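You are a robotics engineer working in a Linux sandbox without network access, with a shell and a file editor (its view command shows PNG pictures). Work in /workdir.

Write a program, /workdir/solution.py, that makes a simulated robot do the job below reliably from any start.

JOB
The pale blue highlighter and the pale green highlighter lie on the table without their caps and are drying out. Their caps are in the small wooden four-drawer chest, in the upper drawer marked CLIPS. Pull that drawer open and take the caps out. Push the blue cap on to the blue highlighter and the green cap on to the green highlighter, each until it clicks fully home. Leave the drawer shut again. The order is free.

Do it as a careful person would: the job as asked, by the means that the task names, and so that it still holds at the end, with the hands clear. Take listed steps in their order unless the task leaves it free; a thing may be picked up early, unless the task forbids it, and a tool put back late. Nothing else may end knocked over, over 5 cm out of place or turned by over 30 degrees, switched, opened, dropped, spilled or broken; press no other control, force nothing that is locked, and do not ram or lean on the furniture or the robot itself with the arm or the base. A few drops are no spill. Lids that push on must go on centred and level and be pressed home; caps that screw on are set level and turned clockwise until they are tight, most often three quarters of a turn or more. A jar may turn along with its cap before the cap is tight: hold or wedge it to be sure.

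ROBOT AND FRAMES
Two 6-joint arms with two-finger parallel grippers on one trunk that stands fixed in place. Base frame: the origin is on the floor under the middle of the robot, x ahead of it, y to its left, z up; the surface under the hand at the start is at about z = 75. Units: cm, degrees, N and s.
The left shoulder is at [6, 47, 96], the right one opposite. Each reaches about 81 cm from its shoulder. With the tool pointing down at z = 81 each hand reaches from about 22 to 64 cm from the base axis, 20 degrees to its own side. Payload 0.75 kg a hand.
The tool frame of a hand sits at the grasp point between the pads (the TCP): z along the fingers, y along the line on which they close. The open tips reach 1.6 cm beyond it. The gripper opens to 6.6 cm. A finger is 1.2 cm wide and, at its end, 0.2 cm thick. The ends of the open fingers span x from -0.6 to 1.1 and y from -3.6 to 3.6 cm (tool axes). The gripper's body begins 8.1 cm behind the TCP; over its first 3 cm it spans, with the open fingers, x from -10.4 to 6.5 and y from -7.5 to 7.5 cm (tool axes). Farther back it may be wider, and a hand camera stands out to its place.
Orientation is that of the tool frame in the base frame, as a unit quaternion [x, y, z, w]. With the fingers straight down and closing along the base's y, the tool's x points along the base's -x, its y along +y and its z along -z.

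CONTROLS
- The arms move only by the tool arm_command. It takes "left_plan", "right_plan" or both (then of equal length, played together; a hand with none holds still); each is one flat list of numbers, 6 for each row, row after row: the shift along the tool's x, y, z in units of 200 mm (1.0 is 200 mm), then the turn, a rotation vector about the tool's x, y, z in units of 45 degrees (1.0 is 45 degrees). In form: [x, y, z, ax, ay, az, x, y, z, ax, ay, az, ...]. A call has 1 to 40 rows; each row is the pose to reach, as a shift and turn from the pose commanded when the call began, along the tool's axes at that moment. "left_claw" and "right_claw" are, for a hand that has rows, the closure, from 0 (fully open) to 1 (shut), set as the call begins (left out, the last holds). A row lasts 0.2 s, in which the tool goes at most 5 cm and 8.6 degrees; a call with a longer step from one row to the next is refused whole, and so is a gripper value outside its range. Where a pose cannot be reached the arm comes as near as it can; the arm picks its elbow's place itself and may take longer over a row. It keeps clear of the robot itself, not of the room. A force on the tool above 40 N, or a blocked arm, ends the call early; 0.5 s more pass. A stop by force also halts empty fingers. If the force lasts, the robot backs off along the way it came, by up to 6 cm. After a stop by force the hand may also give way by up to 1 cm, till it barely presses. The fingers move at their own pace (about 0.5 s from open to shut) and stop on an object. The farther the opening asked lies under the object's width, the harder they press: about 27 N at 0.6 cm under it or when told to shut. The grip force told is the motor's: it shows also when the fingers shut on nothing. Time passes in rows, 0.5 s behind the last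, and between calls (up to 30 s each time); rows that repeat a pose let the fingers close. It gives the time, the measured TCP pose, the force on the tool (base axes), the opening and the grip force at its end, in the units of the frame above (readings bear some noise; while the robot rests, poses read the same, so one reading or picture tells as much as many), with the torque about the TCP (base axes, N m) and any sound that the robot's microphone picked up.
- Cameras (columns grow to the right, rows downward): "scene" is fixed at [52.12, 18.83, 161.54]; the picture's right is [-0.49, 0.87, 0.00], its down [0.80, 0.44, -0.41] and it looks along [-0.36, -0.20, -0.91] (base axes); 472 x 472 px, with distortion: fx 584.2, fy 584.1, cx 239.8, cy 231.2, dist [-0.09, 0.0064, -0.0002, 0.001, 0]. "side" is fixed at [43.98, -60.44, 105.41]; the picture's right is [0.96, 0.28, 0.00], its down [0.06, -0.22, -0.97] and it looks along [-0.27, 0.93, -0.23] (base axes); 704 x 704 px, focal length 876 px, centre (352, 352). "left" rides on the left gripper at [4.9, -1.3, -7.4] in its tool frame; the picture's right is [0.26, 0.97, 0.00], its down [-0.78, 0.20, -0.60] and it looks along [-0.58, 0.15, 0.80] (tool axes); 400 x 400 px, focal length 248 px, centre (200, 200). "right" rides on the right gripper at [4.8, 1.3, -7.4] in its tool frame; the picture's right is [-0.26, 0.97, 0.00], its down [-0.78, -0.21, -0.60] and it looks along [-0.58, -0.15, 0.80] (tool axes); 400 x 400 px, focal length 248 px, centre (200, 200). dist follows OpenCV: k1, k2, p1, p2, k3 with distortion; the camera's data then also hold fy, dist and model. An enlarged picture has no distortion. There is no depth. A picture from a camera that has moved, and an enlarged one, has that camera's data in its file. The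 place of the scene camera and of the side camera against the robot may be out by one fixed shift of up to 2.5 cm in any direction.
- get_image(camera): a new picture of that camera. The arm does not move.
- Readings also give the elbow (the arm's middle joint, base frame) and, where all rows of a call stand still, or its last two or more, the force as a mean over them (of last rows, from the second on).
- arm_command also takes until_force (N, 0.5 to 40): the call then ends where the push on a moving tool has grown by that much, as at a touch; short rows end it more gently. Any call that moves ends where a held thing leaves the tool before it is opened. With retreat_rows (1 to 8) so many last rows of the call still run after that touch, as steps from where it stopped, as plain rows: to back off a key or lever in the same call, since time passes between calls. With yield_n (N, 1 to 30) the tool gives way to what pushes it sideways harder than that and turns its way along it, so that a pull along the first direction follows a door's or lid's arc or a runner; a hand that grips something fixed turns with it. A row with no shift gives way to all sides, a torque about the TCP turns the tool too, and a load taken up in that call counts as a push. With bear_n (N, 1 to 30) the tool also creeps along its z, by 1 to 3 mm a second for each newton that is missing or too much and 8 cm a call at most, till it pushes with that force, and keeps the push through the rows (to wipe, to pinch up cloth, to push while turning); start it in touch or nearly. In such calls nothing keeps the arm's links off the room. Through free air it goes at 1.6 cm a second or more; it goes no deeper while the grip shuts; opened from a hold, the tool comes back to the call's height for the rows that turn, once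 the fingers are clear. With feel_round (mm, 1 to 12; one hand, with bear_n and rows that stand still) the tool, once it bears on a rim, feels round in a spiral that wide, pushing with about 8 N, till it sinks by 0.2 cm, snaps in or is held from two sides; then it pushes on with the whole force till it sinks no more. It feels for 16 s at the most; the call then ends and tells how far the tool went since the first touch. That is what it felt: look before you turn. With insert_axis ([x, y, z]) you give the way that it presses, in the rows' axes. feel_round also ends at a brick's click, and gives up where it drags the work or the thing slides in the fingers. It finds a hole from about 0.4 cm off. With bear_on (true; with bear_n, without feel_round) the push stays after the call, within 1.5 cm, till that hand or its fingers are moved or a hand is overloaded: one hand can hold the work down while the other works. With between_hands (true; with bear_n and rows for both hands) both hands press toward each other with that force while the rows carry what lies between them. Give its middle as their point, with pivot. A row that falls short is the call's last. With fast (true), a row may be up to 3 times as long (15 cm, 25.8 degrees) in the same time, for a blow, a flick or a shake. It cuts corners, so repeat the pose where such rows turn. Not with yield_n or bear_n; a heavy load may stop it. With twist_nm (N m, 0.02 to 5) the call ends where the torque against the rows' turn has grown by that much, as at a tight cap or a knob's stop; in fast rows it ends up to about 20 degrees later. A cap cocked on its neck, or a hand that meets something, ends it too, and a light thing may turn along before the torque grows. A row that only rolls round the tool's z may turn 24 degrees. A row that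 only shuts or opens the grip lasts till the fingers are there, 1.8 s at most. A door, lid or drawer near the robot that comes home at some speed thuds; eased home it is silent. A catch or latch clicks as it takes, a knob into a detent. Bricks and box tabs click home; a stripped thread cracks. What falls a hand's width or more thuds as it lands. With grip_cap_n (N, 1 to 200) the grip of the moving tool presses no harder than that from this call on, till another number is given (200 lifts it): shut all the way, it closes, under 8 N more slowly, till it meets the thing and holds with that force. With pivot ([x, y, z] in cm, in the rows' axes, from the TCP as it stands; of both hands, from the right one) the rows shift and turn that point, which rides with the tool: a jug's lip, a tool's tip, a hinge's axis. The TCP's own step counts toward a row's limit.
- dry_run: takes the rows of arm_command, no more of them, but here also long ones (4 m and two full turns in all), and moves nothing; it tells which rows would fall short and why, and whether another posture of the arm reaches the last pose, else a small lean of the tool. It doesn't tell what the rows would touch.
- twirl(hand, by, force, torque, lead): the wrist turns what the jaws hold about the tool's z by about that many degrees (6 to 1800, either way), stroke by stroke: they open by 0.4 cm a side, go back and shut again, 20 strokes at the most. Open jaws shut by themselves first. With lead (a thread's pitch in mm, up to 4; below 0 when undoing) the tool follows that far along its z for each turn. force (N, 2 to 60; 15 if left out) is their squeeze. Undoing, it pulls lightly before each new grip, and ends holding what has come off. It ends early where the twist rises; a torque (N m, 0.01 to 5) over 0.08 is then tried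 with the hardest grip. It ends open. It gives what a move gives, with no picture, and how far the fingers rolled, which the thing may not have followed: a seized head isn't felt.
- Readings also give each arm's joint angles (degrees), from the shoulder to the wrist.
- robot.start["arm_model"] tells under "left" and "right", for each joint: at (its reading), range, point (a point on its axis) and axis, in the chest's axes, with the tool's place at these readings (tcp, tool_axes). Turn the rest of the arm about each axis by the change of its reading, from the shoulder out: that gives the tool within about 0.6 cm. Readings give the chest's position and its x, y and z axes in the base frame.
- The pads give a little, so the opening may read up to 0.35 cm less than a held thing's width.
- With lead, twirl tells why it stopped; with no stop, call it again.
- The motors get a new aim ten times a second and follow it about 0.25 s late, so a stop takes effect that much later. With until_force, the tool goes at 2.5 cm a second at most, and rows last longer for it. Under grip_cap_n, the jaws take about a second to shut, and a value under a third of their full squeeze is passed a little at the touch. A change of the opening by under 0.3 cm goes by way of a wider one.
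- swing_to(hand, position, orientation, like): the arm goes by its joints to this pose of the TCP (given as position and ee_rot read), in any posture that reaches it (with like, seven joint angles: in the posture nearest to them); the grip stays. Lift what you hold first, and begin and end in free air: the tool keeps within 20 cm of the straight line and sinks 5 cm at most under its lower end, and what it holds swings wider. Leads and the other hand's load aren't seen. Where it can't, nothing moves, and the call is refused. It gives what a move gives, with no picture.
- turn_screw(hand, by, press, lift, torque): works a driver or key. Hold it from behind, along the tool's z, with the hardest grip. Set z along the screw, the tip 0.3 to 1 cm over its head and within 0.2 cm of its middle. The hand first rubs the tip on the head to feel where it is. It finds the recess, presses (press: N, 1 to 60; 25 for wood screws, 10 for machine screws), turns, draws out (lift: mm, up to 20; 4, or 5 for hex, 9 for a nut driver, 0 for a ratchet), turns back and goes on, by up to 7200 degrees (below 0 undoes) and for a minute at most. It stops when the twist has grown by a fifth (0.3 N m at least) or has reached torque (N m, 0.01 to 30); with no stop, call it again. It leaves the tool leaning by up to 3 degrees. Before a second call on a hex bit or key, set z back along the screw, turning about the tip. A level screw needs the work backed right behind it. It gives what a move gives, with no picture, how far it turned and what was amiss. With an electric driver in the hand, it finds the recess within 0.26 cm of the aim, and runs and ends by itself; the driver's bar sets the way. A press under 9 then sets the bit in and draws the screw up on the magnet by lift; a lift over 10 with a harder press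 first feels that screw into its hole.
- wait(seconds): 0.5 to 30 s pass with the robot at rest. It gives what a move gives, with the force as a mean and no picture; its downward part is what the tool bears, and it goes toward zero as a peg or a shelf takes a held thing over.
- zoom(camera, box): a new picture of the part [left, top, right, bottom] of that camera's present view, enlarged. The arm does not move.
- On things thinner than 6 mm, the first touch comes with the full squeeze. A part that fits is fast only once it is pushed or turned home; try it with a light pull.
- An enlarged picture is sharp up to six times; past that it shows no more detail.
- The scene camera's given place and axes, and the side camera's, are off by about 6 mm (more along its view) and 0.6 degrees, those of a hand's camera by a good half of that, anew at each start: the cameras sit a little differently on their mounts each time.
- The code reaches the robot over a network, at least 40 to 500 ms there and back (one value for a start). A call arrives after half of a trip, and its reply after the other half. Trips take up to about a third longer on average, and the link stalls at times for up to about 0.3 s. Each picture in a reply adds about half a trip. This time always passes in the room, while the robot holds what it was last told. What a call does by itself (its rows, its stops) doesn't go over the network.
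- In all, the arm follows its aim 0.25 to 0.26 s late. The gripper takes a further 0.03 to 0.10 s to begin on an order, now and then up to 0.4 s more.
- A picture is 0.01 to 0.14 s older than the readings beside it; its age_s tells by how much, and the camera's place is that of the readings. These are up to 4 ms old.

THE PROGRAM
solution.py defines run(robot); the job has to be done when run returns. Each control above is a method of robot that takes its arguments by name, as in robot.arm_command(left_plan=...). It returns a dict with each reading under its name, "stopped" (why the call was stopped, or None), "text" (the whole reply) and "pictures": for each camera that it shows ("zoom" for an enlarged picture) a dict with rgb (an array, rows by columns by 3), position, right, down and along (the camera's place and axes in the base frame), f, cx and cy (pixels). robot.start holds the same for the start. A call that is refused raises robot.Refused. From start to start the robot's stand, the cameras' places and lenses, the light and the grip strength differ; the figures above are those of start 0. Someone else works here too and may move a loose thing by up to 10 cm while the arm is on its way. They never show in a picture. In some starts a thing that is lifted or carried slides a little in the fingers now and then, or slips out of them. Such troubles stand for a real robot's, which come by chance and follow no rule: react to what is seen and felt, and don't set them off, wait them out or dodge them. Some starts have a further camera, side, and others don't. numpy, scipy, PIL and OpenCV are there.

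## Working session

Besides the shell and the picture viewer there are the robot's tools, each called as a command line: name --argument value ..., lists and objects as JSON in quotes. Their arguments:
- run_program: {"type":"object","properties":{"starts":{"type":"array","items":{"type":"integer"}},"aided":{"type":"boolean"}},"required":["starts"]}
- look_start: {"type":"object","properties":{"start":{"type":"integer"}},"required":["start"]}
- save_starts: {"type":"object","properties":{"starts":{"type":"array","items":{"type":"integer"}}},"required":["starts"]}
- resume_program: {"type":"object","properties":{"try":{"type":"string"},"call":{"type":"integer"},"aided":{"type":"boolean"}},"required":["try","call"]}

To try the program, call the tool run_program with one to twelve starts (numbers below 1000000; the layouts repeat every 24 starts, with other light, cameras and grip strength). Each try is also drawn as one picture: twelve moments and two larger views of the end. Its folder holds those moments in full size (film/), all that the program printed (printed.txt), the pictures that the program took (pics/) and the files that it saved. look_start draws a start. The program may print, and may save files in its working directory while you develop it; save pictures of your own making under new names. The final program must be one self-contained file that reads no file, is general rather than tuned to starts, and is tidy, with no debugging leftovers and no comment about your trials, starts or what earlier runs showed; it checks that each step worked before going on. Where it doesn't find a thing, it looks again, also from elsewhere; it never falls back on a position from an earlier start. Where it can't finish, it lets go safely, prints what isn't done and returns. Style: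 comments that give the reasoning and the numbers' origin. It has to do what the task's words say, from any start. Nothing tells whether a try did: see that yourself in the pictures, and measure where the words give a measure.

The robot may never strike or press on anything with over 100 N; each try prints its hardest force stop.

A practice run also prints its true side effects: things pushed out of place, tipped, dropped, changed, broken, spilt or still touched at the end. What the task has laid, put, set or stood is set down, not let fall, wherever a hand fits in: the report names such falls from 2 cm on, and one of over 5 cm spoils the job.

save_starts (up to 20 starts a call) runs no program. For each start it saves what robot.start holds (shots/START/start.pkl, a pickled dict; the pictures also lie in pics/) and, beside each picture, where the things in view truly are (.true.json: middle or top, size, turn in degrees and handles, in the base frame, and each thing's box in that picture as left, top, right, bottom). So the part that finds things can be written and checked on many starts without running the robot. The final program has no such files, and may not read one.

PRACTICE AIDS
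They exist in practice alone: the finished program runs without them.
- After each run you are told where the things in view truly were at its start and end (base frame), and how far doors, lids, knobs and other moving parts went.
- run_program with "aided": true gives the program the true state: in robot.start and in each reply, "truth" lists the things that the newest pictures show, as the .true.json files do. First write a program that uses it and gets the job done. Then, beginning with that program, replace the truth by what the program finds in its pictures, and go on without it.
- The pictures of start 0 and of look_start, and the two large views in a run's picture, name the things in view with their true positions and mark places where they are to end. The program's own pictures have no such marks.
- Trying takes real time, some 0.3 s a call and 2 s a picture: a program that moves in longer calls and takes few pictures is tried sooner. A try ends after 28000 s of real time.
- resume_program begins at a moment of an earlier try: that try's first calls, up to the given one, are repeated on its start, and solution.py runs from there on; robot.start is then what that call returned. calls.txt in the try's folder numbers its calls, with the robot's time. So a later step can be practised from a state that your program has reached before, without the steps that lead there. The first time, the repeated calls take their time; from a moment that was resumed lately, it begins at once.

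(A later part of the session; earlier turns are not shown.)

```bash
cd /workdir/dev; cat p0_geom.py p1_fit.py p2_shapes.py
```

```text
import copy
from itertools import islice

import cv2
import numpy as np
from scipy.ndimage import gaussian_filter1d, map_coordinates
from scipy.spatial import ConvexHull
from scipy.spatial.transform import Rotation

X, Y, Z = np.eye(3)


# ---------------------------------------------------------------- poses (4 x 4 matrices; cm, degrees)

def turn(vector):
    return Rotation.from_rotvec(vector, degrees=True).as_matrix()


def turn_vector(matrix):
    return Rotation.from_matrix(matrix).as_rotvec(degrees=True)


def unit(vector):
    return np.asarray(vector, float) / np.linalg.norm(vector)


def angle(a, b):
    return np.degrees(np.arccos(np.clip(unit(a) @ unit(b), -1, 1)))


def pose(position=(0, 0, 0), axes=np.eye(3)):
    result = np.eye(4)
    result[:3, :3], result[:3, 3] = axes, position
    return result


def inverse(frame):
    return pose(-frame[:3, :3].T @ frame[:3, 3], frame[:3, :3].T)


def carry(frame, points):
    """Points given in the frame, in the axes that the frame itself is given in."""
    return np.asarray(points, float) @ frame[:3, :3].T + frame[:3, 3]


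def moved(frame, shift, rotation=(0, 0, 0)):
    """The frame shifted, and turned about its own origin, both along the outer axes."""
    return pose(frame[:3, 3] + shift, turn(rotation) @ frame[:3, :3])


def nudged(frame, step):
    """The frame shifted by step[:3] and turned by step[3:6] along its own axes."""
    return frame @ pose(step[:3], turn(step[3:6]))


def difference(goal, frame):
    """The shift and the turn, as one vector of six, with which moved() takes the frame to the goal."""
    return np.r_[goal[:3, 3] - frame[:3, 3], turn_vector(goal[:3, :3] @ frame[:3, :3].T)]


def line(start, goal, pace, swing):
    """Poses on the straight way from start to goal, so many cm and degrees apart at most."""
    shift, rotation = np.split(difference(goal, start), 2)
    count = int(np.ceil(max(np.linalg.norm(shift) / pace, np.linalg.norm(rotation) / swing, 1)))
    return [moved(start, shift * share, rotation * share) for share in np.linspace(0, 1, count + 1)]


def heading(vector):
    return np.degrees(np.arctan2(vector[1], vector[0]))


def hand_axes(yaw, lean):
    """Fingers down and closing along y, then leant with the tips forward, then turned about the vertical."""
    return turn(Z * yaw) @ turn(-Y * lean) @ np.diag([-1.0, 1.0, -1.0])


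# ---------------------------------------------------------------- pictures and the fit of shapes to their edges

class Picture:
    """A picture with its camera; .frame has the columns right, down, along and place."""

    def __init__(self, data):
        u, _, v = np.linalg.svd(np.column_stack([data["right"], data["down"], data["along"]]))
        self.frame = pose(data["position"], u @ v)
        self.f, self.centre = data["f"], np.array([data["cx"], data["cy"]])
        self.k1 = data["dist"][0] if "dist" in data else 0.0
        self.rgb = np.asarray(data["rgb"], np.float32)
        self.size = len(self.rgb)
        self.hidden = []  # convex solids that hide what lies behind them, in the frame's outer axes

    def without(self, solids):
        result = copy.copy(self)
        result.hidden = self.hidden + list(solids)
        return result

    def project(self, points):
        local = (np.asarray(points, float) - self.frame[:3, 3]) @ self.frame[:3, :3]
        flat = local[..., :2] / np.maximum(local[..., 2:], 0.5)
        if self.k1:
            flat = flat * (1 + self.k1 * np.minimum((flat ** 2).sum(-1, keepdims=True), 1.0))
        return flat * self.f + self.centre

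    def ray(self, pixel):
        return unit(self.frame[:3, :3] @ np.r_[(np.asarray(pixel) - self.centre) / self.f, 1.0])

    def inside(self, pixels, margin=0):
        return ((pixels > margin) & (pixels < self.size - margin)).all(-1)

    def mask(self, solids, grow=0):
        result = np.zeros((self.size, self.size), np.uint8)
        for solid in solids:
            hull = cv2.convexHull(np.round((self.project(solid) - 0.5) * 8).astype(np.int32))
            cv2.fillConvexPoly(result, hull, 1, shift=3)
        kernel = cv2.getStructuringElement(cv2.MORPH_ELLIPSE, (2 * abs(grow) + 1,) * 2)
        return (cv2.dilate if grow > 0 else cv2.erode)(result, kernel) > 0

    def resample(self, image, points):
        """What the image (of this picture's size) shows at a grid of points in space; 0 outside it."""
        pixels = (self.project(points) - 0.5).astype(np.float32)
        return cv2.remap(image.astype(np.float32), pixels[..., 0], pixels[..., 1], cv2.INTER_LINEAR)


def sample(image, pixels, order=1):
    return map_coordinates(image, [pixels[..., 1] - 0.5, pixels[..., 0] - 0.5], order=order, mode="nearest")


def outline(picture, solids, frame, spacing=4.0):
    """Points on the outline of convex solids given in the frame, with their outward normals in the picture."""
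    hulls = []
    for solid in solids:
        pixels = picture.project(carry(frame, solid))
        order = cv2.convexHull(pixels.astype(np.float32), returnPoints=False).ravel()
        side = np.roll(pixels[order], -1, 0) - pixels[order]
        length = np.linalg.norm(side, axis=1) + 1e-9
        hulls.append((solid[order], pixels[order], np.c_[side[:, 1], -side[:, 0]] / length[:, None], length))
    points, normals = [], []
    for corners, _, normal, length in hulls:
        ends = np.cumsum(length)
        along = np.arange(spacing / 2, ends[-1], max(spacing, ends[-1] / 600))
        k = np.searchsorted(ends, along)
        share = 1 - (ends[k] - along) / length[k]
        local = corners[k] + share[:, None] * (np.roll(corners, -1, 0)[k] - corners[k])
        pixels = picture.project(carry(frame, local))
        free = np.ones(len(k), bool)
        for other, other_pixels, other_normal, _ in hulls:
            if other is not corners:
                free &= ((pixels[:, None] - other_pixels) * other_normal).sum(-1).max(1) > 1.5
        points.append(local[free])
        normals.append(normal[k][free])
    return np.vstack(points), np.vstack(normals)


def wireframe(picture, solids, frame, spacing=4.0):
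    """Like outline, but with the visible creases between facets too."""
    camera = carry(inverse(frame), picture.frame[:3, 3])
    hulls, ends = [ConvexHull(solid) for solid in solids], []
    for hull in hulls:
        facet, corner = np.nonzero(hull.neighbors > np.arange(len(hull.neighbors))[:, None])
        pair = hull.equations[[facet, hull.neighbors[facet, corner]]]
        facing = (pair @ np.r_[camera, 1] > 0).sum(0)
        shown = (facing == 1) | (facing == 2) & ((pair[0, :, :3] * pair[1, :, :3]).sum(1) < 0.87)  # 30 degrees
        ends.append(hull.points[hull.simplices[facet[:, None], (corner[:, None] + (1, 2)) % 3]][shown])
    ends = np.vstack(ends)
    side = np.diff(picture.project(carry(frame, ends)), axis=1)[:, 0]
    length = np.linalg.norm(side, axis=1) + 1e-9
    total = np.cumsum(length)
    along = np.arange(spacing / 2, total[-1], max(spacing, total[-1] / 1200))
    k = np.searchsorted(total, along)
    points = ends[k, 1] + ((total[k] - along) / length[k])[:, None] * (ends[k, 0] - ends[k, 1])
    free = np.ones(len(k), bool)
    for hull in hulls:  # a point is hidden if its line of sight enters a solid, taken a hair smaller, before it
        near, far = (carry(pose(), at) @ hull.equations[:, :3].T + hull.equations[:, 3] + 0.01 for at in (camera, points))
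        share = near / np.where(near == far, 1e-9, near - far)
        free &= np.where(near > far, share, 0).max(1) > np.where(near <= far, share, 1).min(1).clip(max=1)
    return points[free], (side[:, ::-1] * (1, -1) / length[:, None])[k][free]


class Sight:
    """A shape in one picture, where a measure drawn from the colours falls off across the shape's outline."""

    lines = staticmethod(outline)

    def __init__(self, picture, solids, measure, contrast, margin=3):
        self.picture, self.solids, self.contrast = picture, solids, contrast
        self.image = measure(cv2.GaussianBlur(picture.rgb, (0, 0), 0.8))
        self.blocked = picture.mask(picture.hidden, margin)

    def fall(self, lines, side):
        """How steeply the measure falls along lines of points half a pixel apart, averaged to both sides."""
        profile = sum(sample(self.image, lines + k * side) for k in (-1, 0, 1)) / 3
        return -2 * gaussian_filter1d(profile, 1.5, axis=1, order=1, mode="nearest")

    def edges(self, frame, reach):
        """The shape's points in view, their normals, where the steepest fall near each lies, and if it is clear."""
        points, normals = self.lines(self.picture, self.solids, frame)
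        pixels = self.picture.project(carry(frame, points))
        keep = self.picture.inside(pixels, 3) & ~sample(self.blocked, pixels, 0)
        points, normals, pixels = points[keep], normals[keep], pixels[keep]
        steps = np.arange(-reach - 2, reach + 2.01, 0.5)
        across = pixels[:, None] + steps[:, None] * normals[:, None]
        fall = self.fall(across, normals[:, None, ::-1] * (1.5, -1.5))
        fall[sample(self.blocked, across, 0) | ~self.picture.inside(across, 1)] = 0
        peak = (fall >= np.roll(fall, 1, 1)) & (fall >= np.roll(fall, -1, 1)) & (np.abs(steps) <= reach)
        score = fall * peak * (1 - 0.5 * (steps / reach) ** 2)
        best, rows = np.clip(score.argmax(1), 1, len(steps) - 2), np.arange(len(points))
        before, top, after = (fall[rows, best + k] for k in (-1, 0, 1))
        offset = steps[best] + np.clip(0.25 * (before - after) / np.minimum(before - 2 * top + after, -1e-9), -0.5, 0.5)
        return points, normals, pixels + offset[:, None] * normals, (score[rows, best] > 0) & (top > self.contrast)

    def evidence(self, pixels, normals, blur):
        """How much each pixel looks like an edge with that normal, give or take blur pixels."""
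        across = normals * max(2.5, blur)
        return np.clip(sample(self.image, pixels - across, 0) - sample(self.image, pixels + across, 0), 0, 20 * self.contrast)

    def scores(self, frame, shifts, step):
        """How well the shape fits in the frame after each of the shifts, which are step apart."""
        points, normals = self.lines(self.picture, self.solids, frame, 7.0)
        pixels = self.picture.project(carry(frame, points) + shifts[:, None])
        evidence = self.evidence(pixels, normals, 0.8 * step * self.picture.f / np.linalg.norm((frame - self.picture.frame)[:3, 3]))
        return (evidence * (self.picture.inside(pixels) & ~sample(self.blocked, pixels, 0))).mean(-1)

    def sweep(self, guesses, axes, reach, step):
        """The guesses, best first, each shifted along the axes by up to reach (three numbers) to where it fits best."""
        shifts = grid(reach, step) @ axes.T
        scores = np.array([self.scores(guess, shifts, min(step)) for guess in guesses])
        return [moved(guesses[k], shifts[scores[k].argmax()]) for k in np.argsort(-scores.max(1))]


class CloseSight(Sight):
    """A shape so near that its facets show. A shaded facet may be darker than what is behind it, and a crease stronger
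    than the outline beside it; so all edges are modelled, and any change of colour across them counts."""

    lines = staticmethod(wireframe)

    def __init__(self, picture, solids):
        super().__init__(picture, solids, lambda rgb: np.stack([brightness(rgb), 1.5 * coolness(rgb)]), 0.012)
        self.blocked |= cv2.erode((picture.rgb.min(-1) > 240).astype(np.uint8), np.ones((9, 9))) > 0  # overexposed
        self.maps = {}

    def fall(self, lines, side):
        profiles = [sum(sample(image, lines + k * side) for k in (-1, 0, 1)) / 3 for image in self.image]
        return 2 * np.linalg.norm(gaussian_filter1d(np.array(profiles), 1.5, axis=2, order=1, mode="nearest"), axis=0)

    def evidence(self, pixels, normals, blur):
        size = int(np.clip(round(blur), 1, 6))
        if size not in self.maps:  # for each of 12 directions: the edges that face that way, weak ones nearly as strong
            down, right = np.gradient([cv2.GaussianBlur(image, (0, 0), 0.8) for image in self.image], axis=(1, 2))
            whole = np.sqrt((right ** 2 + down ** 2).sum(0)) + 1e-9
            parts = [np.linalg.norm(right * np.cos(way) + down * np.sin(way), axis=0) for way in np.arange(12) * np.pi / 12]
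            self.maps[size] = np.array([cv2.GaussianBlur(cv2.dilate(((part / whole) ** 8 * whole ** 2 / (whole ** 2 + 0.025 ** 2)).astype(np.float32),
                                                                    np.ones((size // 2 * 2 + 1,) * 2)), (0, 0), size / 2) for part in parts])
        column, row = np.clip(pixels, 0, self.picture.size - 1).astype(int).transpose(2, 0, 1)
        return self.maps[size][np.round(np.arctan2(normals[:, 1], normals[:, 0]) * 12 / np.pi).astype(int) % 12, row, column] - 0.15


def toward(picture, point):
    """Axes across and along the line of sight to the point."""
    ray = unit(point - picture.frame[:3, 3])
    across = unit(np.cross(picture.frame[:3, 1], ray))
    return np.column_stack([across, np.cross(ray, across), ray])


def grid(reach, step):
    return box(*(np.arange(-(far // near), far // near + 1) * near for far, near in zip(reach, step)))


def leant(frame, reach, step):
    """The frame turned about its own axes in all ways, by up to reach (three numbers)."""
    return [nudged(frame, np.r_[0, 0, 0, lean]) for lean in grid(reach, [step] * 3)]


def rivals(shifts, scores, count):
    """The best-scoring shifts that lie over 0.8 cm apart in their first two numbers, that is, across the view."""
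    for _ in range(count):
        best = shifts[scores.argmax()]
        yield best
        scores = np.where(np.linalg.norm((shifts - best)[:, :2], axis=1) < 0.8, -np.inf, scores)


def best_of(fits, enough):
    """The fit with the most points for it over those against it; or the first that is good enough and well in view."""
    tried = []
    for fit in fits:
        tried.append(fit)
        if fit.overall > enough and fit.seen.sum() > 0.7 * tried[0].seen.sum():
            return fit
    return max(tried, key=lambda fit: fit.seen.sum() * (fit.overall - 0.4))


class Fit:
    """Finds the numbers x that lay shapes on their edges.

    place(x) gives one frame for each sight; spread is how far each number is expected to lie from 0. For each
    sight .seen counts its outline points in view and .share tells which part of them has an edge within 1.5 px.
    """

    EDGE_NOISE = 2.0  # px; well over one point's scatter, since neighbours along an edge err together

    def __init__(self, sights, place, spread, reaches, start=None):
        spread = np.asarray(spread, float)
        x = np.zeros(len(spread)) if start is None else np.array(start, float)
        for reach in reaches:
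            edges = [sight.edges(frame, reach) for sight, frame in zip(sights, place(x))]

            def misses(values):
                return np.concatenate([((sight.picture.project(carry(frame, points)) - found) * normals).sum(1)
                                       for sight, frame, (points, normals, found, _) in zip(sights, place(values), edges)])

            clear = np.concatenate([edge[3] for edge in edges])
            miss = misses(x)
            slope = np.column_stack([(misses(x + step) - miss) / 1e-3 for step in np.diag(spread * 1e-3)])
            step = np.zeros(len(x))
            for width in np.geomspace(1.5 * reach, max(1.0, reach / 4), 6):
                weight = clear / (1 + ((miss + slope @ step) / width) ** 2) ** 2 / max(self.EDGE_NOISE, reach / 2) ** 2
                normal = slope.T @ (weight[:, None] * slope) + np.eye(len(x))
                step = -np.linalg.solve(normal, slope.T @ (weight * miss) + x / spread)
            x = x + step * spread
        good = np.split(clear & (np.abs(misses(x)) < 1.5), np.cumsum([len(edge[0]) for edge in edges])[:-1])
        self.x, self.frames = x, place(x)
        self.seen = np.array([len(part) for part in good])
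        self.share = np.array([part.sum() / max(len(part), 1) for part in good])
        self.overall = self.share @ self.seen / max(self.seen.sum(), 1)


def brightness(rgb):
    return np.log(rgb.mean(-1) + 12)


def darkness(rgb):
    return -brightness(rgb)


def blueness(rgb):
    """Wood and brass reflect little blue, so paper and pale plastic stand out against them in it."""
    return np.log(rgb[..., 2] + 12)


def woodness(rgb):
    """Red less blue, against the brightness round about: a ratio pixel by pixel would shift blurred edges."""
    return (rgb[..., 0] - rgb[..., 2]) / cv2.GaussianBlur(rgb[..., 0] + rgb[..., 2] + 20, (0, 0), 8)


def coolness(rgb):
    """Pale blue and pale green against wood, however each is shaded."""
    return np.log((rgb[..., 1] + rgb[..., 2]) / 2 + 8) - np.log(rgb[..., 0] + 8)


def narrowing(picture, point, slack):
    """Reaches for a fit, in px: from what a slack of so many cm comes to at that point, down to 3."""
    widest = max(slack * picture.f / np.linalg.norm(point - picture.frame[:3, 3]), 3)
    return np.r_[np.geomspace(widest, 3, 6), 3]

# ---------------------------------------------------------------- shapes (measured in enlarged pictures)

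TABLE = 75.0


def box(xs, ys, zs):
    return np.array([(x, y, z) for x in xs for y in ys for z in zs], float)


def stacked(*sections):
    """A convex solid through cross-sections, each given as (z, corners in x and y)."""
    return np.array([(x, y, z) for z, corners in sections for x, y in corners])


def circle(diameter):
    around = np.radians(np.arange(0, 360, 15))
    return diameter / 2 * np.c_[np.cos(around), np.sin(around)]


def octagon(*corners):
    return [(i * x, j * y) for x, y in corners for i in (-1, 1) for j in (-1, 1)]


# Pen and cap share one frame once the cap is home: its origin is at the pen's shoulder and the cap's mouth, z runs
# from the pen's tail to the cap's closed end, x across the thin way and y across the wide way.
THIN, WIDE, BARREL, NOSE, CAP_LENGTH = 1.2, 1.5, 9.05, 2.13, 3.6
OCTAGON, CAP_END = octagon((THIN / 2, 0.34), (0.26, WIDE / 2)), octagon((0.42, 0.55), (0.18, WIDE / 2))
FACETS = (0, 40, 90, -40)  # the ways in which the octagon's pairs of flats face
PEN = [stacked((-BARREL, OCTAGON), (-0.04, OCTAGON)),
       box((-THIN / 2, THIN / 2), (-WIDE / 2, WIDE / 2), (-0.04, 0)),
       stacked((0, circle(0.84)), (1.15, circle(0.84)), (1.58, circle(0.52))),
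       box((-0.12, 0.12), (-0.2, 0.2), (1.58, NOSE))]
CAP = [stacked((0, OCTAGON), (2.75, OCTAGON), (CAP_LENGTH, CAP_END))]
CAPPED = [stacked((-BARREL, OCTAGON), (2.75, OCTAGON), (CAP_LENGTH, CAP_END))]

# The chest's frame has its origin at the foot of the front's middle, x into the chest, y to the left and z up.
CHEST = box((0, 15), (-12.5, 12.5), (0, 15))
COLUMN, ROW = 6.1, 7.2  # the drawers lie this far to either side of the middle, and this far above each other
LABEL_Z, KNOB_Z = 12.88, 10.5  # of the upper drawers: the label's middle and that of the knob's head
LABEL = box((-0.08,), (-2.5, 2.5), (-0.75, 0.75))
LABELS = [LABEL + (0, y, z) for y in (-COLUMN, COLUMN) for z in (LABEL_Z, LABEL_Z - ROW)]
TRAVEL, DRAWER_FLOOR = 11.0, 8.2
FRONT, TRAY = box((0, 0.65), (-5.7, 5.7), (7.85, 14.3)), box((0.65, 12), (-5.5, 5.5), (7.85, 13.5))
RIMS, TOP = [box((0.65, 12), (5.1 * side, 5.5 * side), (13.5,)) for side in (-1, 1)], CHEST[1::2]  # lit from above

TIP = np.array([0.42, 0.0, 1.61])  # the middle of the fingers' ends in the tool frame


def fingers(opening):
    """In the tool frame: the fingers' ends, which have straight edges, and hulls round their roots."""
    def solid(side, *levels):  # each level: the way back from the tip, the way back that sets its width, thickness
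        return np.array([(x, side * (opening / 2 + y), TIP[2] - back) for back, spread, thick in levels
                         for x in (-0.07 - 0.35 * spread, 0.91 + 0.2 * spread) for y in (0.1 * back, thick)])
    return ([solid(side, (0, 0, 0.15), (4, 4, 1.98)) for side in (-1, 1)],
            [solid(side, (3.7, 3.7, 1.85), (5, 5.5, 2.4), (6.2, 6.6, 2.6), (9, 6, 2.7)) for side in (-1, 1)])
```

```bash
cd /workdir/dev; cat p3_arm.py p4_find.py
```

```text
# ---------------------------------------------------------------- the arms

class Trouble(Exception):
    """A step did not work out."""


class Arm:
    """One arm with its hand and camera. Its poses are as its own motors read them, which is up to 2 cm and 6 degrees
    from the truth; so whatever it must meet exactly is found with its own camera from close by."""

    JOINTS = [0, 1, 3, 4, 5, 6]  # the readings' third entry is no joint
    # Degrees by which each joint's aim must lead before it turns down or up. Friction and weight set them, so they
    # change with the posture and are learnt anew from every move; these are their means over the table.
    LEADS = np.array([[-0.17, -1.5, -0.35, -0.1, -0.45, -0.25], [0.13, 0.6, 0.48, 0.3, -0.1, 0.1]])
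    STIFFNESS = np.array([3.0, 3.7, 6.0, 1.0, 2.1, 1.0])  # N m for each degree that it leads by more
    SPARE = np.array([15, 15, 33, 15, 15, 22])  # degrees that each joint may need for a correction of 5 cm and 10 degrees
    FULL = 6.6  # the widest opening

    def __init__(self, robot, side, team):
        self.robot, self.side, self.team = robot, side, team
        self.model = {key: np.array(value) for key, value in robot.start["arm_model"][side].items()}
        self.trunk = np.array(robot.start["chest position"], float)
        # The robot stops 5 degrees short of a joint's end and keeps the elbow bent by 15; the aim leads by 2 more.
        self.limits = self.model["range"][self.JOINTS].T + np.array([[7, 7, 19, 7, 7, 7], [-7] * 6])
        self.note(robot.start)
        self.aim, self.leads, self.first_joints = self.tool, self.LEADS.copy(), self.joints
        self.lens = Picture(robot.start["pictures"][side])
        self.mount = inverse(self.tool) @ self.lens.frame  # the camera's frame in the tool's
        self.still, self.heard = True, ""

    def call(self, control, **arguments):
        """Calls a control of the robot, and lets both arms take note of the reply."""
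        try:
            reply = getattr(self.robot, control)(**arguments)
        except self.robot.Refused as refusal:
            raise Trouble(f"the robot refused a call ({refusal})") from refusal
        for arm in self.team:
            arm.heard += str(reply.get("heard", ""))
            if "left_position" in reply:
                arm.note(reply)
                arm.still = control == "wait"
        return reply

    def note(self, reply):
        self.tool = pose(reply[self.side + "_position"], Rotation.from_quat(reply[self.side + "_ee_rot"]).as_matrix())
        self.joints = np.array(reply[self.side + "_joint angles"], float)[self.JOINTS]
        self.opening = reply[self.side + "_opening"]

    def kinematics(self, joints):
        """The tool's pose at these joint angles, and how it shifts and turns with each."""
        frame, lines = pose(self.trunk), []
        for value, k in zip(joints, self.JOINTS):
            axis, point = unit(self.model["axis"][k]), self.model["point"][k]
            lines.append((frame[:3, :3] @ axis, carry(frame, point)))
            rotation = turn(axis * (value - self.model["at"][k]))
            frame = frame @ pose(point - rotation @ point, rotation)
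        tool = frame @ pose(self.model["tcp"], self.model["tool_axes"].T)
        axes, points = np.array(lines).transpose(1, 0, 2)
        return tool, np.vstack([np.radians(np.cross(axes, tool[:3, 3] - points)).T, axes.T])

    def follow(self, path, joints):
        """The joint angles, and their effects on the tool, along a path of poses that begins at these angles."""
        states = []
        for goal in path:
            for _ in range(3):
                tool, effect = self.kinematics(joints)
                joints = joints + np.clip(joint_turns(effect, difference(goal, tool)), -10, 10)
            states.append((joints, effect))
        return states

    def state(self):
        return self.follow([self.tool], self.joints)[0]

    def spare(self, joints):
        """How far the joints are from their limits, as a share of what a large correction may need."""
        return np.min(np.array([joints - self.limits[0], self.limits[1] - joints]) / self.SPARE)

    def unwinding(self, joints, goal, pace):
        """Poses on which all joints turn evenly to where the first posture would lead, with the hand rolled beforehand."""
        tool, effect = self.kinematics(self.first_joints)
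        end = self.first_joints + np.r_[np.zeros(5), heading(goal[:3, 0] @ tool[:3, :3]) * (effect[3:, 5] @ tool[:3, 2])]
        end = (self.follow(line(self.kinematics(end)[0], goal, 8, 12), end)[-1][0] + 180) % 360 - 180
        count = int(np.abs((end - joints) * (2.5 / pace, 2.5 / pace, 2.5 / pace, 1, 1, 1)).sum() / 7) + 2
        return [self.kinematics(between)[0] for between in np.linspace(joints, end, count)]

    def route(self, goal, pace, roundabout=False, start=None):
        """Poses on the way to the goal and the joints' states there; or None. The way is straight, unless a joint's
        stop bars that and a roundabout way is allowed. It begins where the arm is, or at start: (pose, joint angles)."""
        tool, joints = start or (self.tool, self.joints)
        for straight in (True, False)[:1 + roundabout]:
            path = line(tool, goal, pace, 6) if straight else self.unwinding(joints, goal, pace)
            states = self.follow(path, joints)
            spares = np.array([self.spare(state[0]) for state in states])
            if (spares > min(spares[0] - 0.02, 0)).all() and np.abs(difference(goal, self.kinematics(states[-1][0])[0])).max() < 0.5:
                return path, states
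        return None

    def reaches(self, goal, spare=0.0):
        """Whether the arm gets there with that much to spare; and with the wrist bent, or it would move coarsely."""
        route = self.route(goal, 5.0, True)
        return route is not None and min(self.spare(route[1][-1][0]), abs(route[1][-1][0][4]) / 30) > spare

    def legs(self, stops):
        """The poses on the ways from stop to stop; or None."""
        start, paths = (self.tool, self.joints), []
        for stop in stops:
            route = self.route(stop, 2.5, True, start)
            if route is None:
                return None
            start = stop, route[1][-1][0]
            paths.append(route[0])
        return paths

    def rows(self, aims):
        steps = [inverse(self.aim) @ aim for aim in aims]
        return [float(value) for step in steps for value in np.r_[step[:3, 3] / 20, turn_vector(step[:3, :3]) / 45]]

    def play(self, aims, opening=None, partner_aims=None):
        """Sends poses as rows; and as many for the other arm, if they are given."""
        plans = [(self, aims)] + [(arm, partner_aims) for arm in self.team if partner_aims and arm is not self]
        for first in range(0, len(aims), 40):
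            order = {arm.side + "_plan": arm.rows(plan[first:first + 40]) for arm, plan in plans}
            if opening is not None:
                order[self.side + "_claw"] = float(np.clip(1 - opening / self.FULL, 0, 1))
            reply = self.call("arm_command", **order)
            for arm, plan in plans:
                arm.aim = plan[:first + 40][-1]
                if reply["stopped"] or np.linalg.norm(arm.aim[:3, 3] - arm.tool[:3, 3]) > 7:
                    arm.aim = arm.tool  # after a stop, or out of reach, the robot aims where the arm has got to
            if self.aim is self.tool:
                break
        return reply

    def rest(self):
        """Lets the arms come to a stand and reads them again: they creep by a millimetre after a move."""
        if not self.still:
            self.call("wait", seconds=0.5)

    def strain(self, force, point):
        """The shift and turn of the aim at which the resting arm would bear on the point with that force."""
        effect = self.state()[1]
        load = np.r_[np.degrees(force), np.cross(point - self.tool[:3, 3], force)] / 100
        return effect @ (effect.T @ load / self.STIFFNESS)

    def move(self, goal, pace=2.0, opening=None, roundabout=False):
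        """Goes to the goal at so many cm a row. Each joint's aim leads by what the joint needs to move."""
        route = self.route(goal, pace, roundabout)
        if route is None:  # the robot would silently aim at the nearest pose instead, and all later rows would be off
            raise Trouble(f"a pose is out of the {self.side} arm's reach")
        path, states = route
        first, effect = states[0]
        lead, anchor, way, aims = np.clip(self.lag(effect), *self.leads), first, np.zeros(6), []
        for place, (joints, effect) in zip(path[1:], states[1:]):
            going = np.abs(joints - anchor) > 0.04
            way, anchor = np.where(going, np.sign(joints - anchor), way), np.where(going, joints, anchor)
            lead = np.select([way < 0, way > 0], self.leads, lead)
            aims.append(moved(place, *np.split(effect @ lead, 2)))
        # A row may go 5 cm and 8.6 degrees at most.
        reply = self.play([row for a, b in zip([self.aim] + aims, aims + aims[-1:]) for row in line(a, b, 4.5, 8)[1:]], opening)
        if not reply["stopped"]:
            joints, effect = self.state()
            lag = self.lag(effect)
            # A joint that went shows its lead; one that stayed shows only that its lead is greater.
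            shown = (np.abs(joints - first) > 0.1) & going | (way * (lag - lead) > 0)
            self.leads += 0.7 * (lag - self.leads) * (shown & np.array([way < 0, way > 0]))
            self.leads = np.sort(np.clip(self.leads, self.LEADS - 1.5, self.LEADS + 1.5), axis=0)
        return reply

    def lag(self, effect):
        return joint_turns(effect, difference(self.aim, self.tool))

    def push(self, shift, pace=0.5):
        """Shifts the aim itself, so that a force that the hand already exerts is kept."""
        count = int(np.ceil(max(np.linalg.norm(shift) / pace, 1)))
        return self.play([moved(self.aim, np.multiply(shift, k / count)) for k in range(1, count + 1)])

    def grip(self, opening):
        """Sets the fingers and waits for them: they need up to 0.5 s to begin and 0.5 s to go."""
        if self.play([self.aim] * 5, opening)["stopped"]:  # a stop halts them, and friction alone can set one off
            self.play([self.aim] * 5, opening)

    def relax(self):
        """Sets the aim anew, to one that moves no joint. Rows count from the aim, so this clears any error in our record of it."""
        self.leads = self.LEADS.copy()
        aim = moved(self.tool, *np.split(self.state()[1] @ self.leads.mean(0), 2))
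        self.call("swing_to", hand=self.side, position=aim[:3, 3].tolist(), like=np.insert(self.joints, 2, 0).tolist(),
                  orientation=Rotation.from_matrix(aim[:3, :3]).as_quat().tolist())
        self.aim = aim

    def look(self, at=None):
        """A picture from the hand, enlarged round the given points if there are any."""
        self.rest()
        if at is None:
            data = self.call("get_image", camera=self.side)["pictures"][self.side]
        else:
            self.lens.frame = self.tool @ self.mount
            data = self.call("zoom", camera=self.side, box=window(self.lens, at))["pictures"]["zoom"]
        picture = Picture(data)
        picture.frame = self.tool @ self.mount
        picture.hidden = [carry(self.tool, solid) for part in fingers(self.opening) for solid in part]
        return picture

    def learn_mount(self, views):
        """Finds where the camera really sits from where the fingers show in views, given as (picture, opening)."""
        camera = self.mount[:3, 3]

        def fingers_frame(x):
            return pose(camera + x[:3], turn(x[3:])) @ pose(-camera)

        def sights(x, margin):
            result = []
            for picture, opening in views:
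                ends, roots = fingers(opening)
                own = copy.copy(picture)
                own.frame, own.hidden = self.mount, [carry(fingers_frame(x), root) for root in roots]
                result.append(Sight(own, ends, darkness, 0.08, margin))
            return result

        fit, x = None, np.zeros(6)
        for margin, reaches in ((14, (28, 20, 14, 10)), (6, (10, 6, 4, 3))):
            fit = Fit(sights(x, margin), lambda v: [fingers_frame(v)] * len(views), [0.35] * 6, reaches, x)
            x = fit.x
        if fit.share.mean() < 0.4:
            return False
        self.mount = inverse(fit.frames[0]) @ self.mount
        return True


def joint_turns(effect, motion):
    return np.linalg.solve(effect.T @ effect + 1e-4 * np.eye(6), effect.T @ motion)


def window(picture, points):
    """The square part of a picture that holds the points, enlarging six times at most."""
    pixels = np.clip(picture.project(np.reshape(points, (-1, 3))), 0, picture.size)
    low, high = pixels.min(0), pixels.max(0)
    size = int(np.clip((high - low).max(), picture.size / 6 + 1, picture.size - 1))
    left, top = np.clip((low + high - size) / 2, 0, picture.size - size).astype(int).tolist()
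    return [left, top, left + size, top + size]



# ---------------------------------------------------------------- finding the chest

def spot_chest(picture):
    """The chest's frame, roughly, where the picture best matches a wooden front with four paper labels; or None."""
    wood = [(0, y, z) for y in (-11.5, -10, -2, 0, 2, 10, 11.5) for z in np.arange(1, 14.1, 1.45)]
    wood += [(0, side * COLUMN + y, LABEL_Z - row + z) for side in (-1, 1) for row in (0, ROW)
             for y in (-2, 2) for z in (-4.5, -1.7, 1.5)]
    paper = [label.mean(0) + (0, y, 0) for label in LABELS for y in np.linspace(-2, 2, 7)]
    beside = [(0, y, z) for y in (-13.7, 13.7) for z in range(0, 13, 2)] + [(-1, y, -0.7) for y in range(-12, 13, 2)]
    points = np.vstack([wood, paper, beside])
    pattern = np.repeat([1.0, 0.3, 0.0], [len(wood), len(paper), len(beside)])
    image = woodness(cv2.GaussianBlur(picture.rgb, (0, 0), 2.5))
    hidden = picture.mask(picture.hidden, 4)
    places = picture.frame[:3, 3] * (1, 1, 0) + box(np.arange(6, 40, 1.0), np.arange(-22, 22, 0.8), TABLE + np.arange(-4, 4.1))
    best, found = 0.62, None
    for yaw in (-20, -10, 0, 10, 20):
        pixels = picture.project(places[:, None] + points @ turn(Z * yaw).T)
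        column, row = np.clip(pixels, 0, picture.size - 1).astype(int).transpose(2, 0, 1)
        score = correlation(image[row, column], pattern, picture.inside(pixels) & ~hidden[row, column])
        if score.max() > best:
            best, found = score.max(), pose(places[score.argmax()], turn(Z * yaw))
    return found


def correlation(values, pattern, seen):
    """Of each row of values with the pattern, over the part seen, and marked down where that part is small."""
    count = seen.sum(-1, keepdims=True) + 1e-6
    a, b = ((v - (v * seen).sum(-1, keepdims=True) / count) * seen for v in (values, pattern))
    return (a * b).sum(-1) / np.sqrt((a * a).sum(-1) * (b * b).sum(-1) + 1e-6) * seen.mean(-1) ** 0.4


def paper(rgb):
    """Paper against wood, with the lettering (strokes of under 9 px) filled in."""
    return cv2.morphologyEx(blueness(rgb), cv2.MORPH_CLOSE, np.ones((9, 9), np.uint8))


def chest_sights(picture, chest, column, out):
    """Sights of the labels and outlines that move with the drawer, and of those that stay with the chest."""
    drawer = chest @ pose((-out, column, 0))
    hidden = [carry(chest, box((0, 17), (-14, 14), (15, 20)))]  # the top has no outline against the table
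    if carry(inverse(drawer), picture.frame[:3, 3])[0] < -4:
        moving, fixed = [Sight(picture, [LABEL + Z * LABEL_Z], paper, 0.03)], []
    else:  # from above, the label is seen edgewise, but the drawer's rims and the front edge of the top show well
        moving = [Sight(picture.without([carry(chest, TOP), carry(drawer, FRONT)]), RIMS, brightness, 0.01)] if out > 1 else []
        fixed = [Sight(picture.without([carry(chest, TOP * (1.1, 1.1, 1) + X)]), [TOP], brightness, 0.01)]
    if out > 1:
        hidden.append(carry(drawer, box((0, out), (-6.3, 6.3), (7.2, 15))))
        moving.append(Sight(picture.without([carry(chest, CHEST)]), [FRONT, TRAY], woodness, 0.015))
    rest = picture.without(hidden)
    labels = [label for label in LABELS if not np.allclose(label.mean(0)[1:], (column, LABEL_Z))]
    return moving, fixed + [Sight(rest, [label], paper, 0.03) for label in labels] + [Sight(rest, [CHEST], woodness, 0.012)]


def fit_chest(picture, chest, column, out, play):
    """The fit of the chest, with its frame last and with how far the upper drawer in that column stands out (.out).

    The chest is believed to be there, give or take 0.9 cm, and the drawer to be out by so much, give or take play.
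    """
    knob = pose((0, 0, KNOB_Z))
    for slack in (0.9, 0.4):  # twice, since what hides what depends on the place
        moving, fixed = chest_sights(picture, chest, column, out)
        start, believed = chest @ pose((-out, column, KNOB_Z)), out

        def place(x):
            drawer = nudged(start, x) @ inverse(knob)
            return [drawer] * len(moving) + [drawer @ pose((believed + x[6], -column, 0))] * len(fixed)

        fit = Fit(moving + fixed, place, [2, 2, 2, 5, 5, 5, play], narrowing(picture, start[:3, 3], slack))
        chest, out = fit.frames[-1], out + fit.x[6]
    # The drawer is what the hand goes for, so a good fit of all the rest must not make up for a bad one of it.
    fit.out, fit.overall = out, min(fit.overall, fit.share[:len(moving)] @ fit.seen[:len(moving)] / max(fit.seen[:len(moving)].sum(), 1))
    show(fit, "chest")
    return fit


def chest_fits(picture, chest, column, out, play):
    """Fits from the belief; then from places within 6 cm of it, since from another posture the arm reads the chest's
    place differently; then, if the drawer may have moved, from all along its travel."""
    yield fit_chest(picture, chest, column, out, play)
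    moving, fixed = chest_sights(picture, chest, column, out)
    drawer = chest @ pose((-out, column, 0))
    shifts, axes = grid((6, 6, 3), (0.3, 0.3, 0.75)), toward(picture, carry(drawer, Z * KNOB_Z))
    scores = sum(weight * sight.scores(frame, shifts @ axes.T, 0.3)
                 for sights, frame, weight in ((moving, drawer, 4), (fixed, chest, 1)) for sight in sights)
    for shift in rivals(shifts, scores, 5):
        yield fit_chest(picture, moved(chest, axes @ shift), column, out, play)
    for other in np.arange(0, TRAVEL + 0.1) if play > 0.3 else ():
        yield fit_chest(picture, chest, column, other, play)


def word_likeness(picture, label, word):
    """How well the ink on a label (given by the frame at its middle) correlates with the word in block letters."""
    ys, zs = np.meshgrid(np.linspace(2.2, -2.2, 132), np.linspace(0.56, -0.56, 34))
    sheet = picture.resample(brightness(picture.rgb), carry(label, np.stack([0 * ys, ys, zs], -1)))
    ink = cv2.morphologyEx(sheet, cv2.MORPH_BLACKHAT, np.ones((9, 9), np.uint8))
    letters = []
    for letter in word:  # the labels are typewritten, so all letters take up the same room
        cell = np.zeros((60, 70), np.uint8)
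        cv2.putText(cell, letter, (20, 45), cv2.FONT_HERSHEY_SIMPLEX, 1.4, 255, 3)
        left, top, width, height = cv2.boundingRect(cell)
        margin = max(4, 14 - width // 2)
        letters.append(cv2.resize(cell[top:top + height, left - margin:left + width + margin], (20, 30), interpolation=cv2.INTER_AREA))
    written = np.pad(np.hstack(letters), 4).astype(np.float32)
    return max(cv2.matchTemplate(cv2.GaussianBlur(ink, (0, 0), 1.5),
                                 cv2.GaussianBlur(cv2.resize(written, (width, height), interpolation=cv2.INTER_AREA), (0, 0), 1.5),
                                 cv2.TM_CCOEFF_NORMED).max() for width in range(70, 120, 2) for height in range(20, 34, 2))


# ---------------------------------------------------------------- finding pens and caps

class Thing:
    """A pen or a cap at some place."""

    def __init__(self, shape, frame, tint=np.nan):
        self.shape, self.frame, self.tint = shape, frame, tint
        self.middle, self.bounds = carry(frame, middle_of(shape)), (frame, np.vstack(shape))
        self.high = self.middle[2] > TABLE + DRAWER_FLOOR / 2  # in the drawer, not on the table


class Seen(Thing):
    """A thing as one picture shows it."""

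    def __init__(self, sight, guess, spread, slack):
        picture, shape = sight.picture, sight.solids
        middle = pose(middle_of(shape))
        self.fit = Fit([sight], lambda x: [nudged(guess @ middle, x) @ inverse(middle)], spread,
                       narrowing(picture, carry(guess, middle[:3, 3]), slack))
        super().__init__(shape, self.fit.frames[0])
        self.share, self.seen = self.fit.share[0], self.fit.seen[0]
        rim = picture.project(carry(self.frame, outline(picture, shape, self.frame)[0]))
        self.whole = self.seen > 0.88 * len(rim) and picture.inside(rim, 5).all()  # else its ends cannot be told apart
        body = picture.rgb[picture.mask([carry(self.frame, shape[0])], -1) & ~sight.blocked]
        body = body[body.max(-1) < 250]  # overexposed parts have lost their hue
        self.tint = np.log(body[:, 2].sum() / body[:, 1].sum()) if len(body) > 8 else np.nan  # blue over green


def middle_of(shape):
    return (np.vstack(shape).min(0) + np.vstack(shape).max(0)) / 2


def end_for_end(shape):
    return pose(middle_of(shape), turn(X * 180)) @ pose(-middle_of(shape))


def swung(thing, yaws):
    """The thing's frame turned about the vertical through its middle."""
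    return [pose(thing.middle, turn(Z * yaw)) @ pose(-thing.middle) @ thing.frame for yaw in yaws]


LYING = [turn(Z * yaw) @ turn(Y * 90) for yaw in range(0, 360, 6)]
STANDING = [turn(Z * yaw) for yaw in range(0, 180, 30)]


def search(picture, mask, ground, kinds, measure):
    """The things that rest on the ground (a frame with z up) and fill the mask. Kinds are (shape, ways to rest)."""
    hidden = picture.mask(picture.hidden, 3)
    mask, things = mask & ~hidden, []
    camera = carry(inverse(ground), picture.frame[:3, 3])
    for _ in range(8):
        pixels = np.argwhere(mask)[:, ::-1]
        pixels = pixels[::max(len(pixels) // 1200, 2)] + 0.5
        rays = np.c_[(pixels - picture.centre) / picture.f, np.ones(len(pixels))] @ (ground[:3, :3].T @ picture.frame[:3, :3]).T
        rays = rays[rays[:, 2] < -0.6 * np.linalg.norm(rays, axis=1)]  # a flatter view tells too little
        if len(rays) < 10:
            break
        filled = np.where(hidden, 0.5, cv2.GaussianBlur(mask.astype(np.float32), (0, 0), 1.0))
        tried = []
        for shape, ways in kinds:
            corners = shape[0][:8] * (0.8, 0.8, 0)
            low, high = np.vstack(shape)[:, 2].min(), shape[0][:, 2].max()
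            inner = np.vstack([corners[k % 2::2] + Z * z for k, z in enumerate(np.linspace(low + 0.2, high - 0.2, 8))])
            inner = np.vstack([inner] + [solid.mean(0) for solid in shape[2:] for _ in range(3)]) - middle_of(shape)
            height = -(np.vstack(shape) - middle_of(shape)).dot(ways[0][2]).min()
            places = camera + rays * ((height - camera[2]) / rays[:, 2:])
            scores = np.array([sample(filled, picture.project(carry(ground, places[:, None] + inner @ axes.T)), 0).mean(-1)
                               for axes in ways])
            # An upright cap fills its patch however it is turned, and a pen nearly so with its ends swapped.
            best = scores.max(1).argmax()
            for way in range(len(ways)) if ways is STANDING else (best, best - len(ways) // 2):
                if scores[way].max() > 0.7:
                    guess = ground @ pose(places[scores[way].argmax()], ways[way]) @ pose(-middle_of(shape))
                    spread = [0.7, 0.7, 0.7, 2, 2, 20] if ways is STANDING else [0.7, 1, 1, 10, 5, 3]
                    tried.append(Seen(Sight(picture, shape, measure, 0.02), guess, spread, 0.6))
        if not tried:
            break
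        best = max(tried, key=lambda thing: thing.seen * (thing.share - 0.4))
        if best.share > 0.7 and best.whole:
            things.append(best)
        mask = mask & ~picture.mask([carry(best.frame, solid) for solid in best.shape], 4)
    return things


def on_table(picture):
    """Pens and caps on the table: pale things much brighter than the table on both sides of them."""
    rgb = cv2.GaussianBlur(picture.rgb, (0, 0), 1.0)
    size = int(3.8 * picture.f / (picture.frame[2, 3] - TABLE)) | 1
    around = cv2.morphologyEx(brightness(rgb), cv2.MORPH_OPEN, cv2.getStructuringElement(cv2.MORPH_ELLIPSE, (size, size)))
    mask = (brightness(rgb) - around > 0.4) & (coolness(rgb) > -0.15)
    return search(picture, mask, pose(Z * TABLE), [(PEN, LYING), (CAPPED, LYING), (CAP, LYING), (CAP, STANDING)], brightness)


def in_drawer(picture, drawer):
    """Caps in the open drawer: what is not wood-coloured, seen through its open top."""
    image = coolness(cv2.GaussianBlur(picture.rgb, (0, 0), 1.2))
    inside = picture.mask([carry(drawer, box((0.7, TRAVEL), (-5.1, 5.1), (13.5,)))]) & ~picture.mask(picture.hidden, 3)
    if not inside.any():
        return []
    mask = inside & (image > np.median(image[inside]) + 0.17)
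    return search(picture, mask, drawer @ pose(Z * DRAWER_FLOOR), [(CAP, STANDING), (CAP, LYING)], coolness)
```

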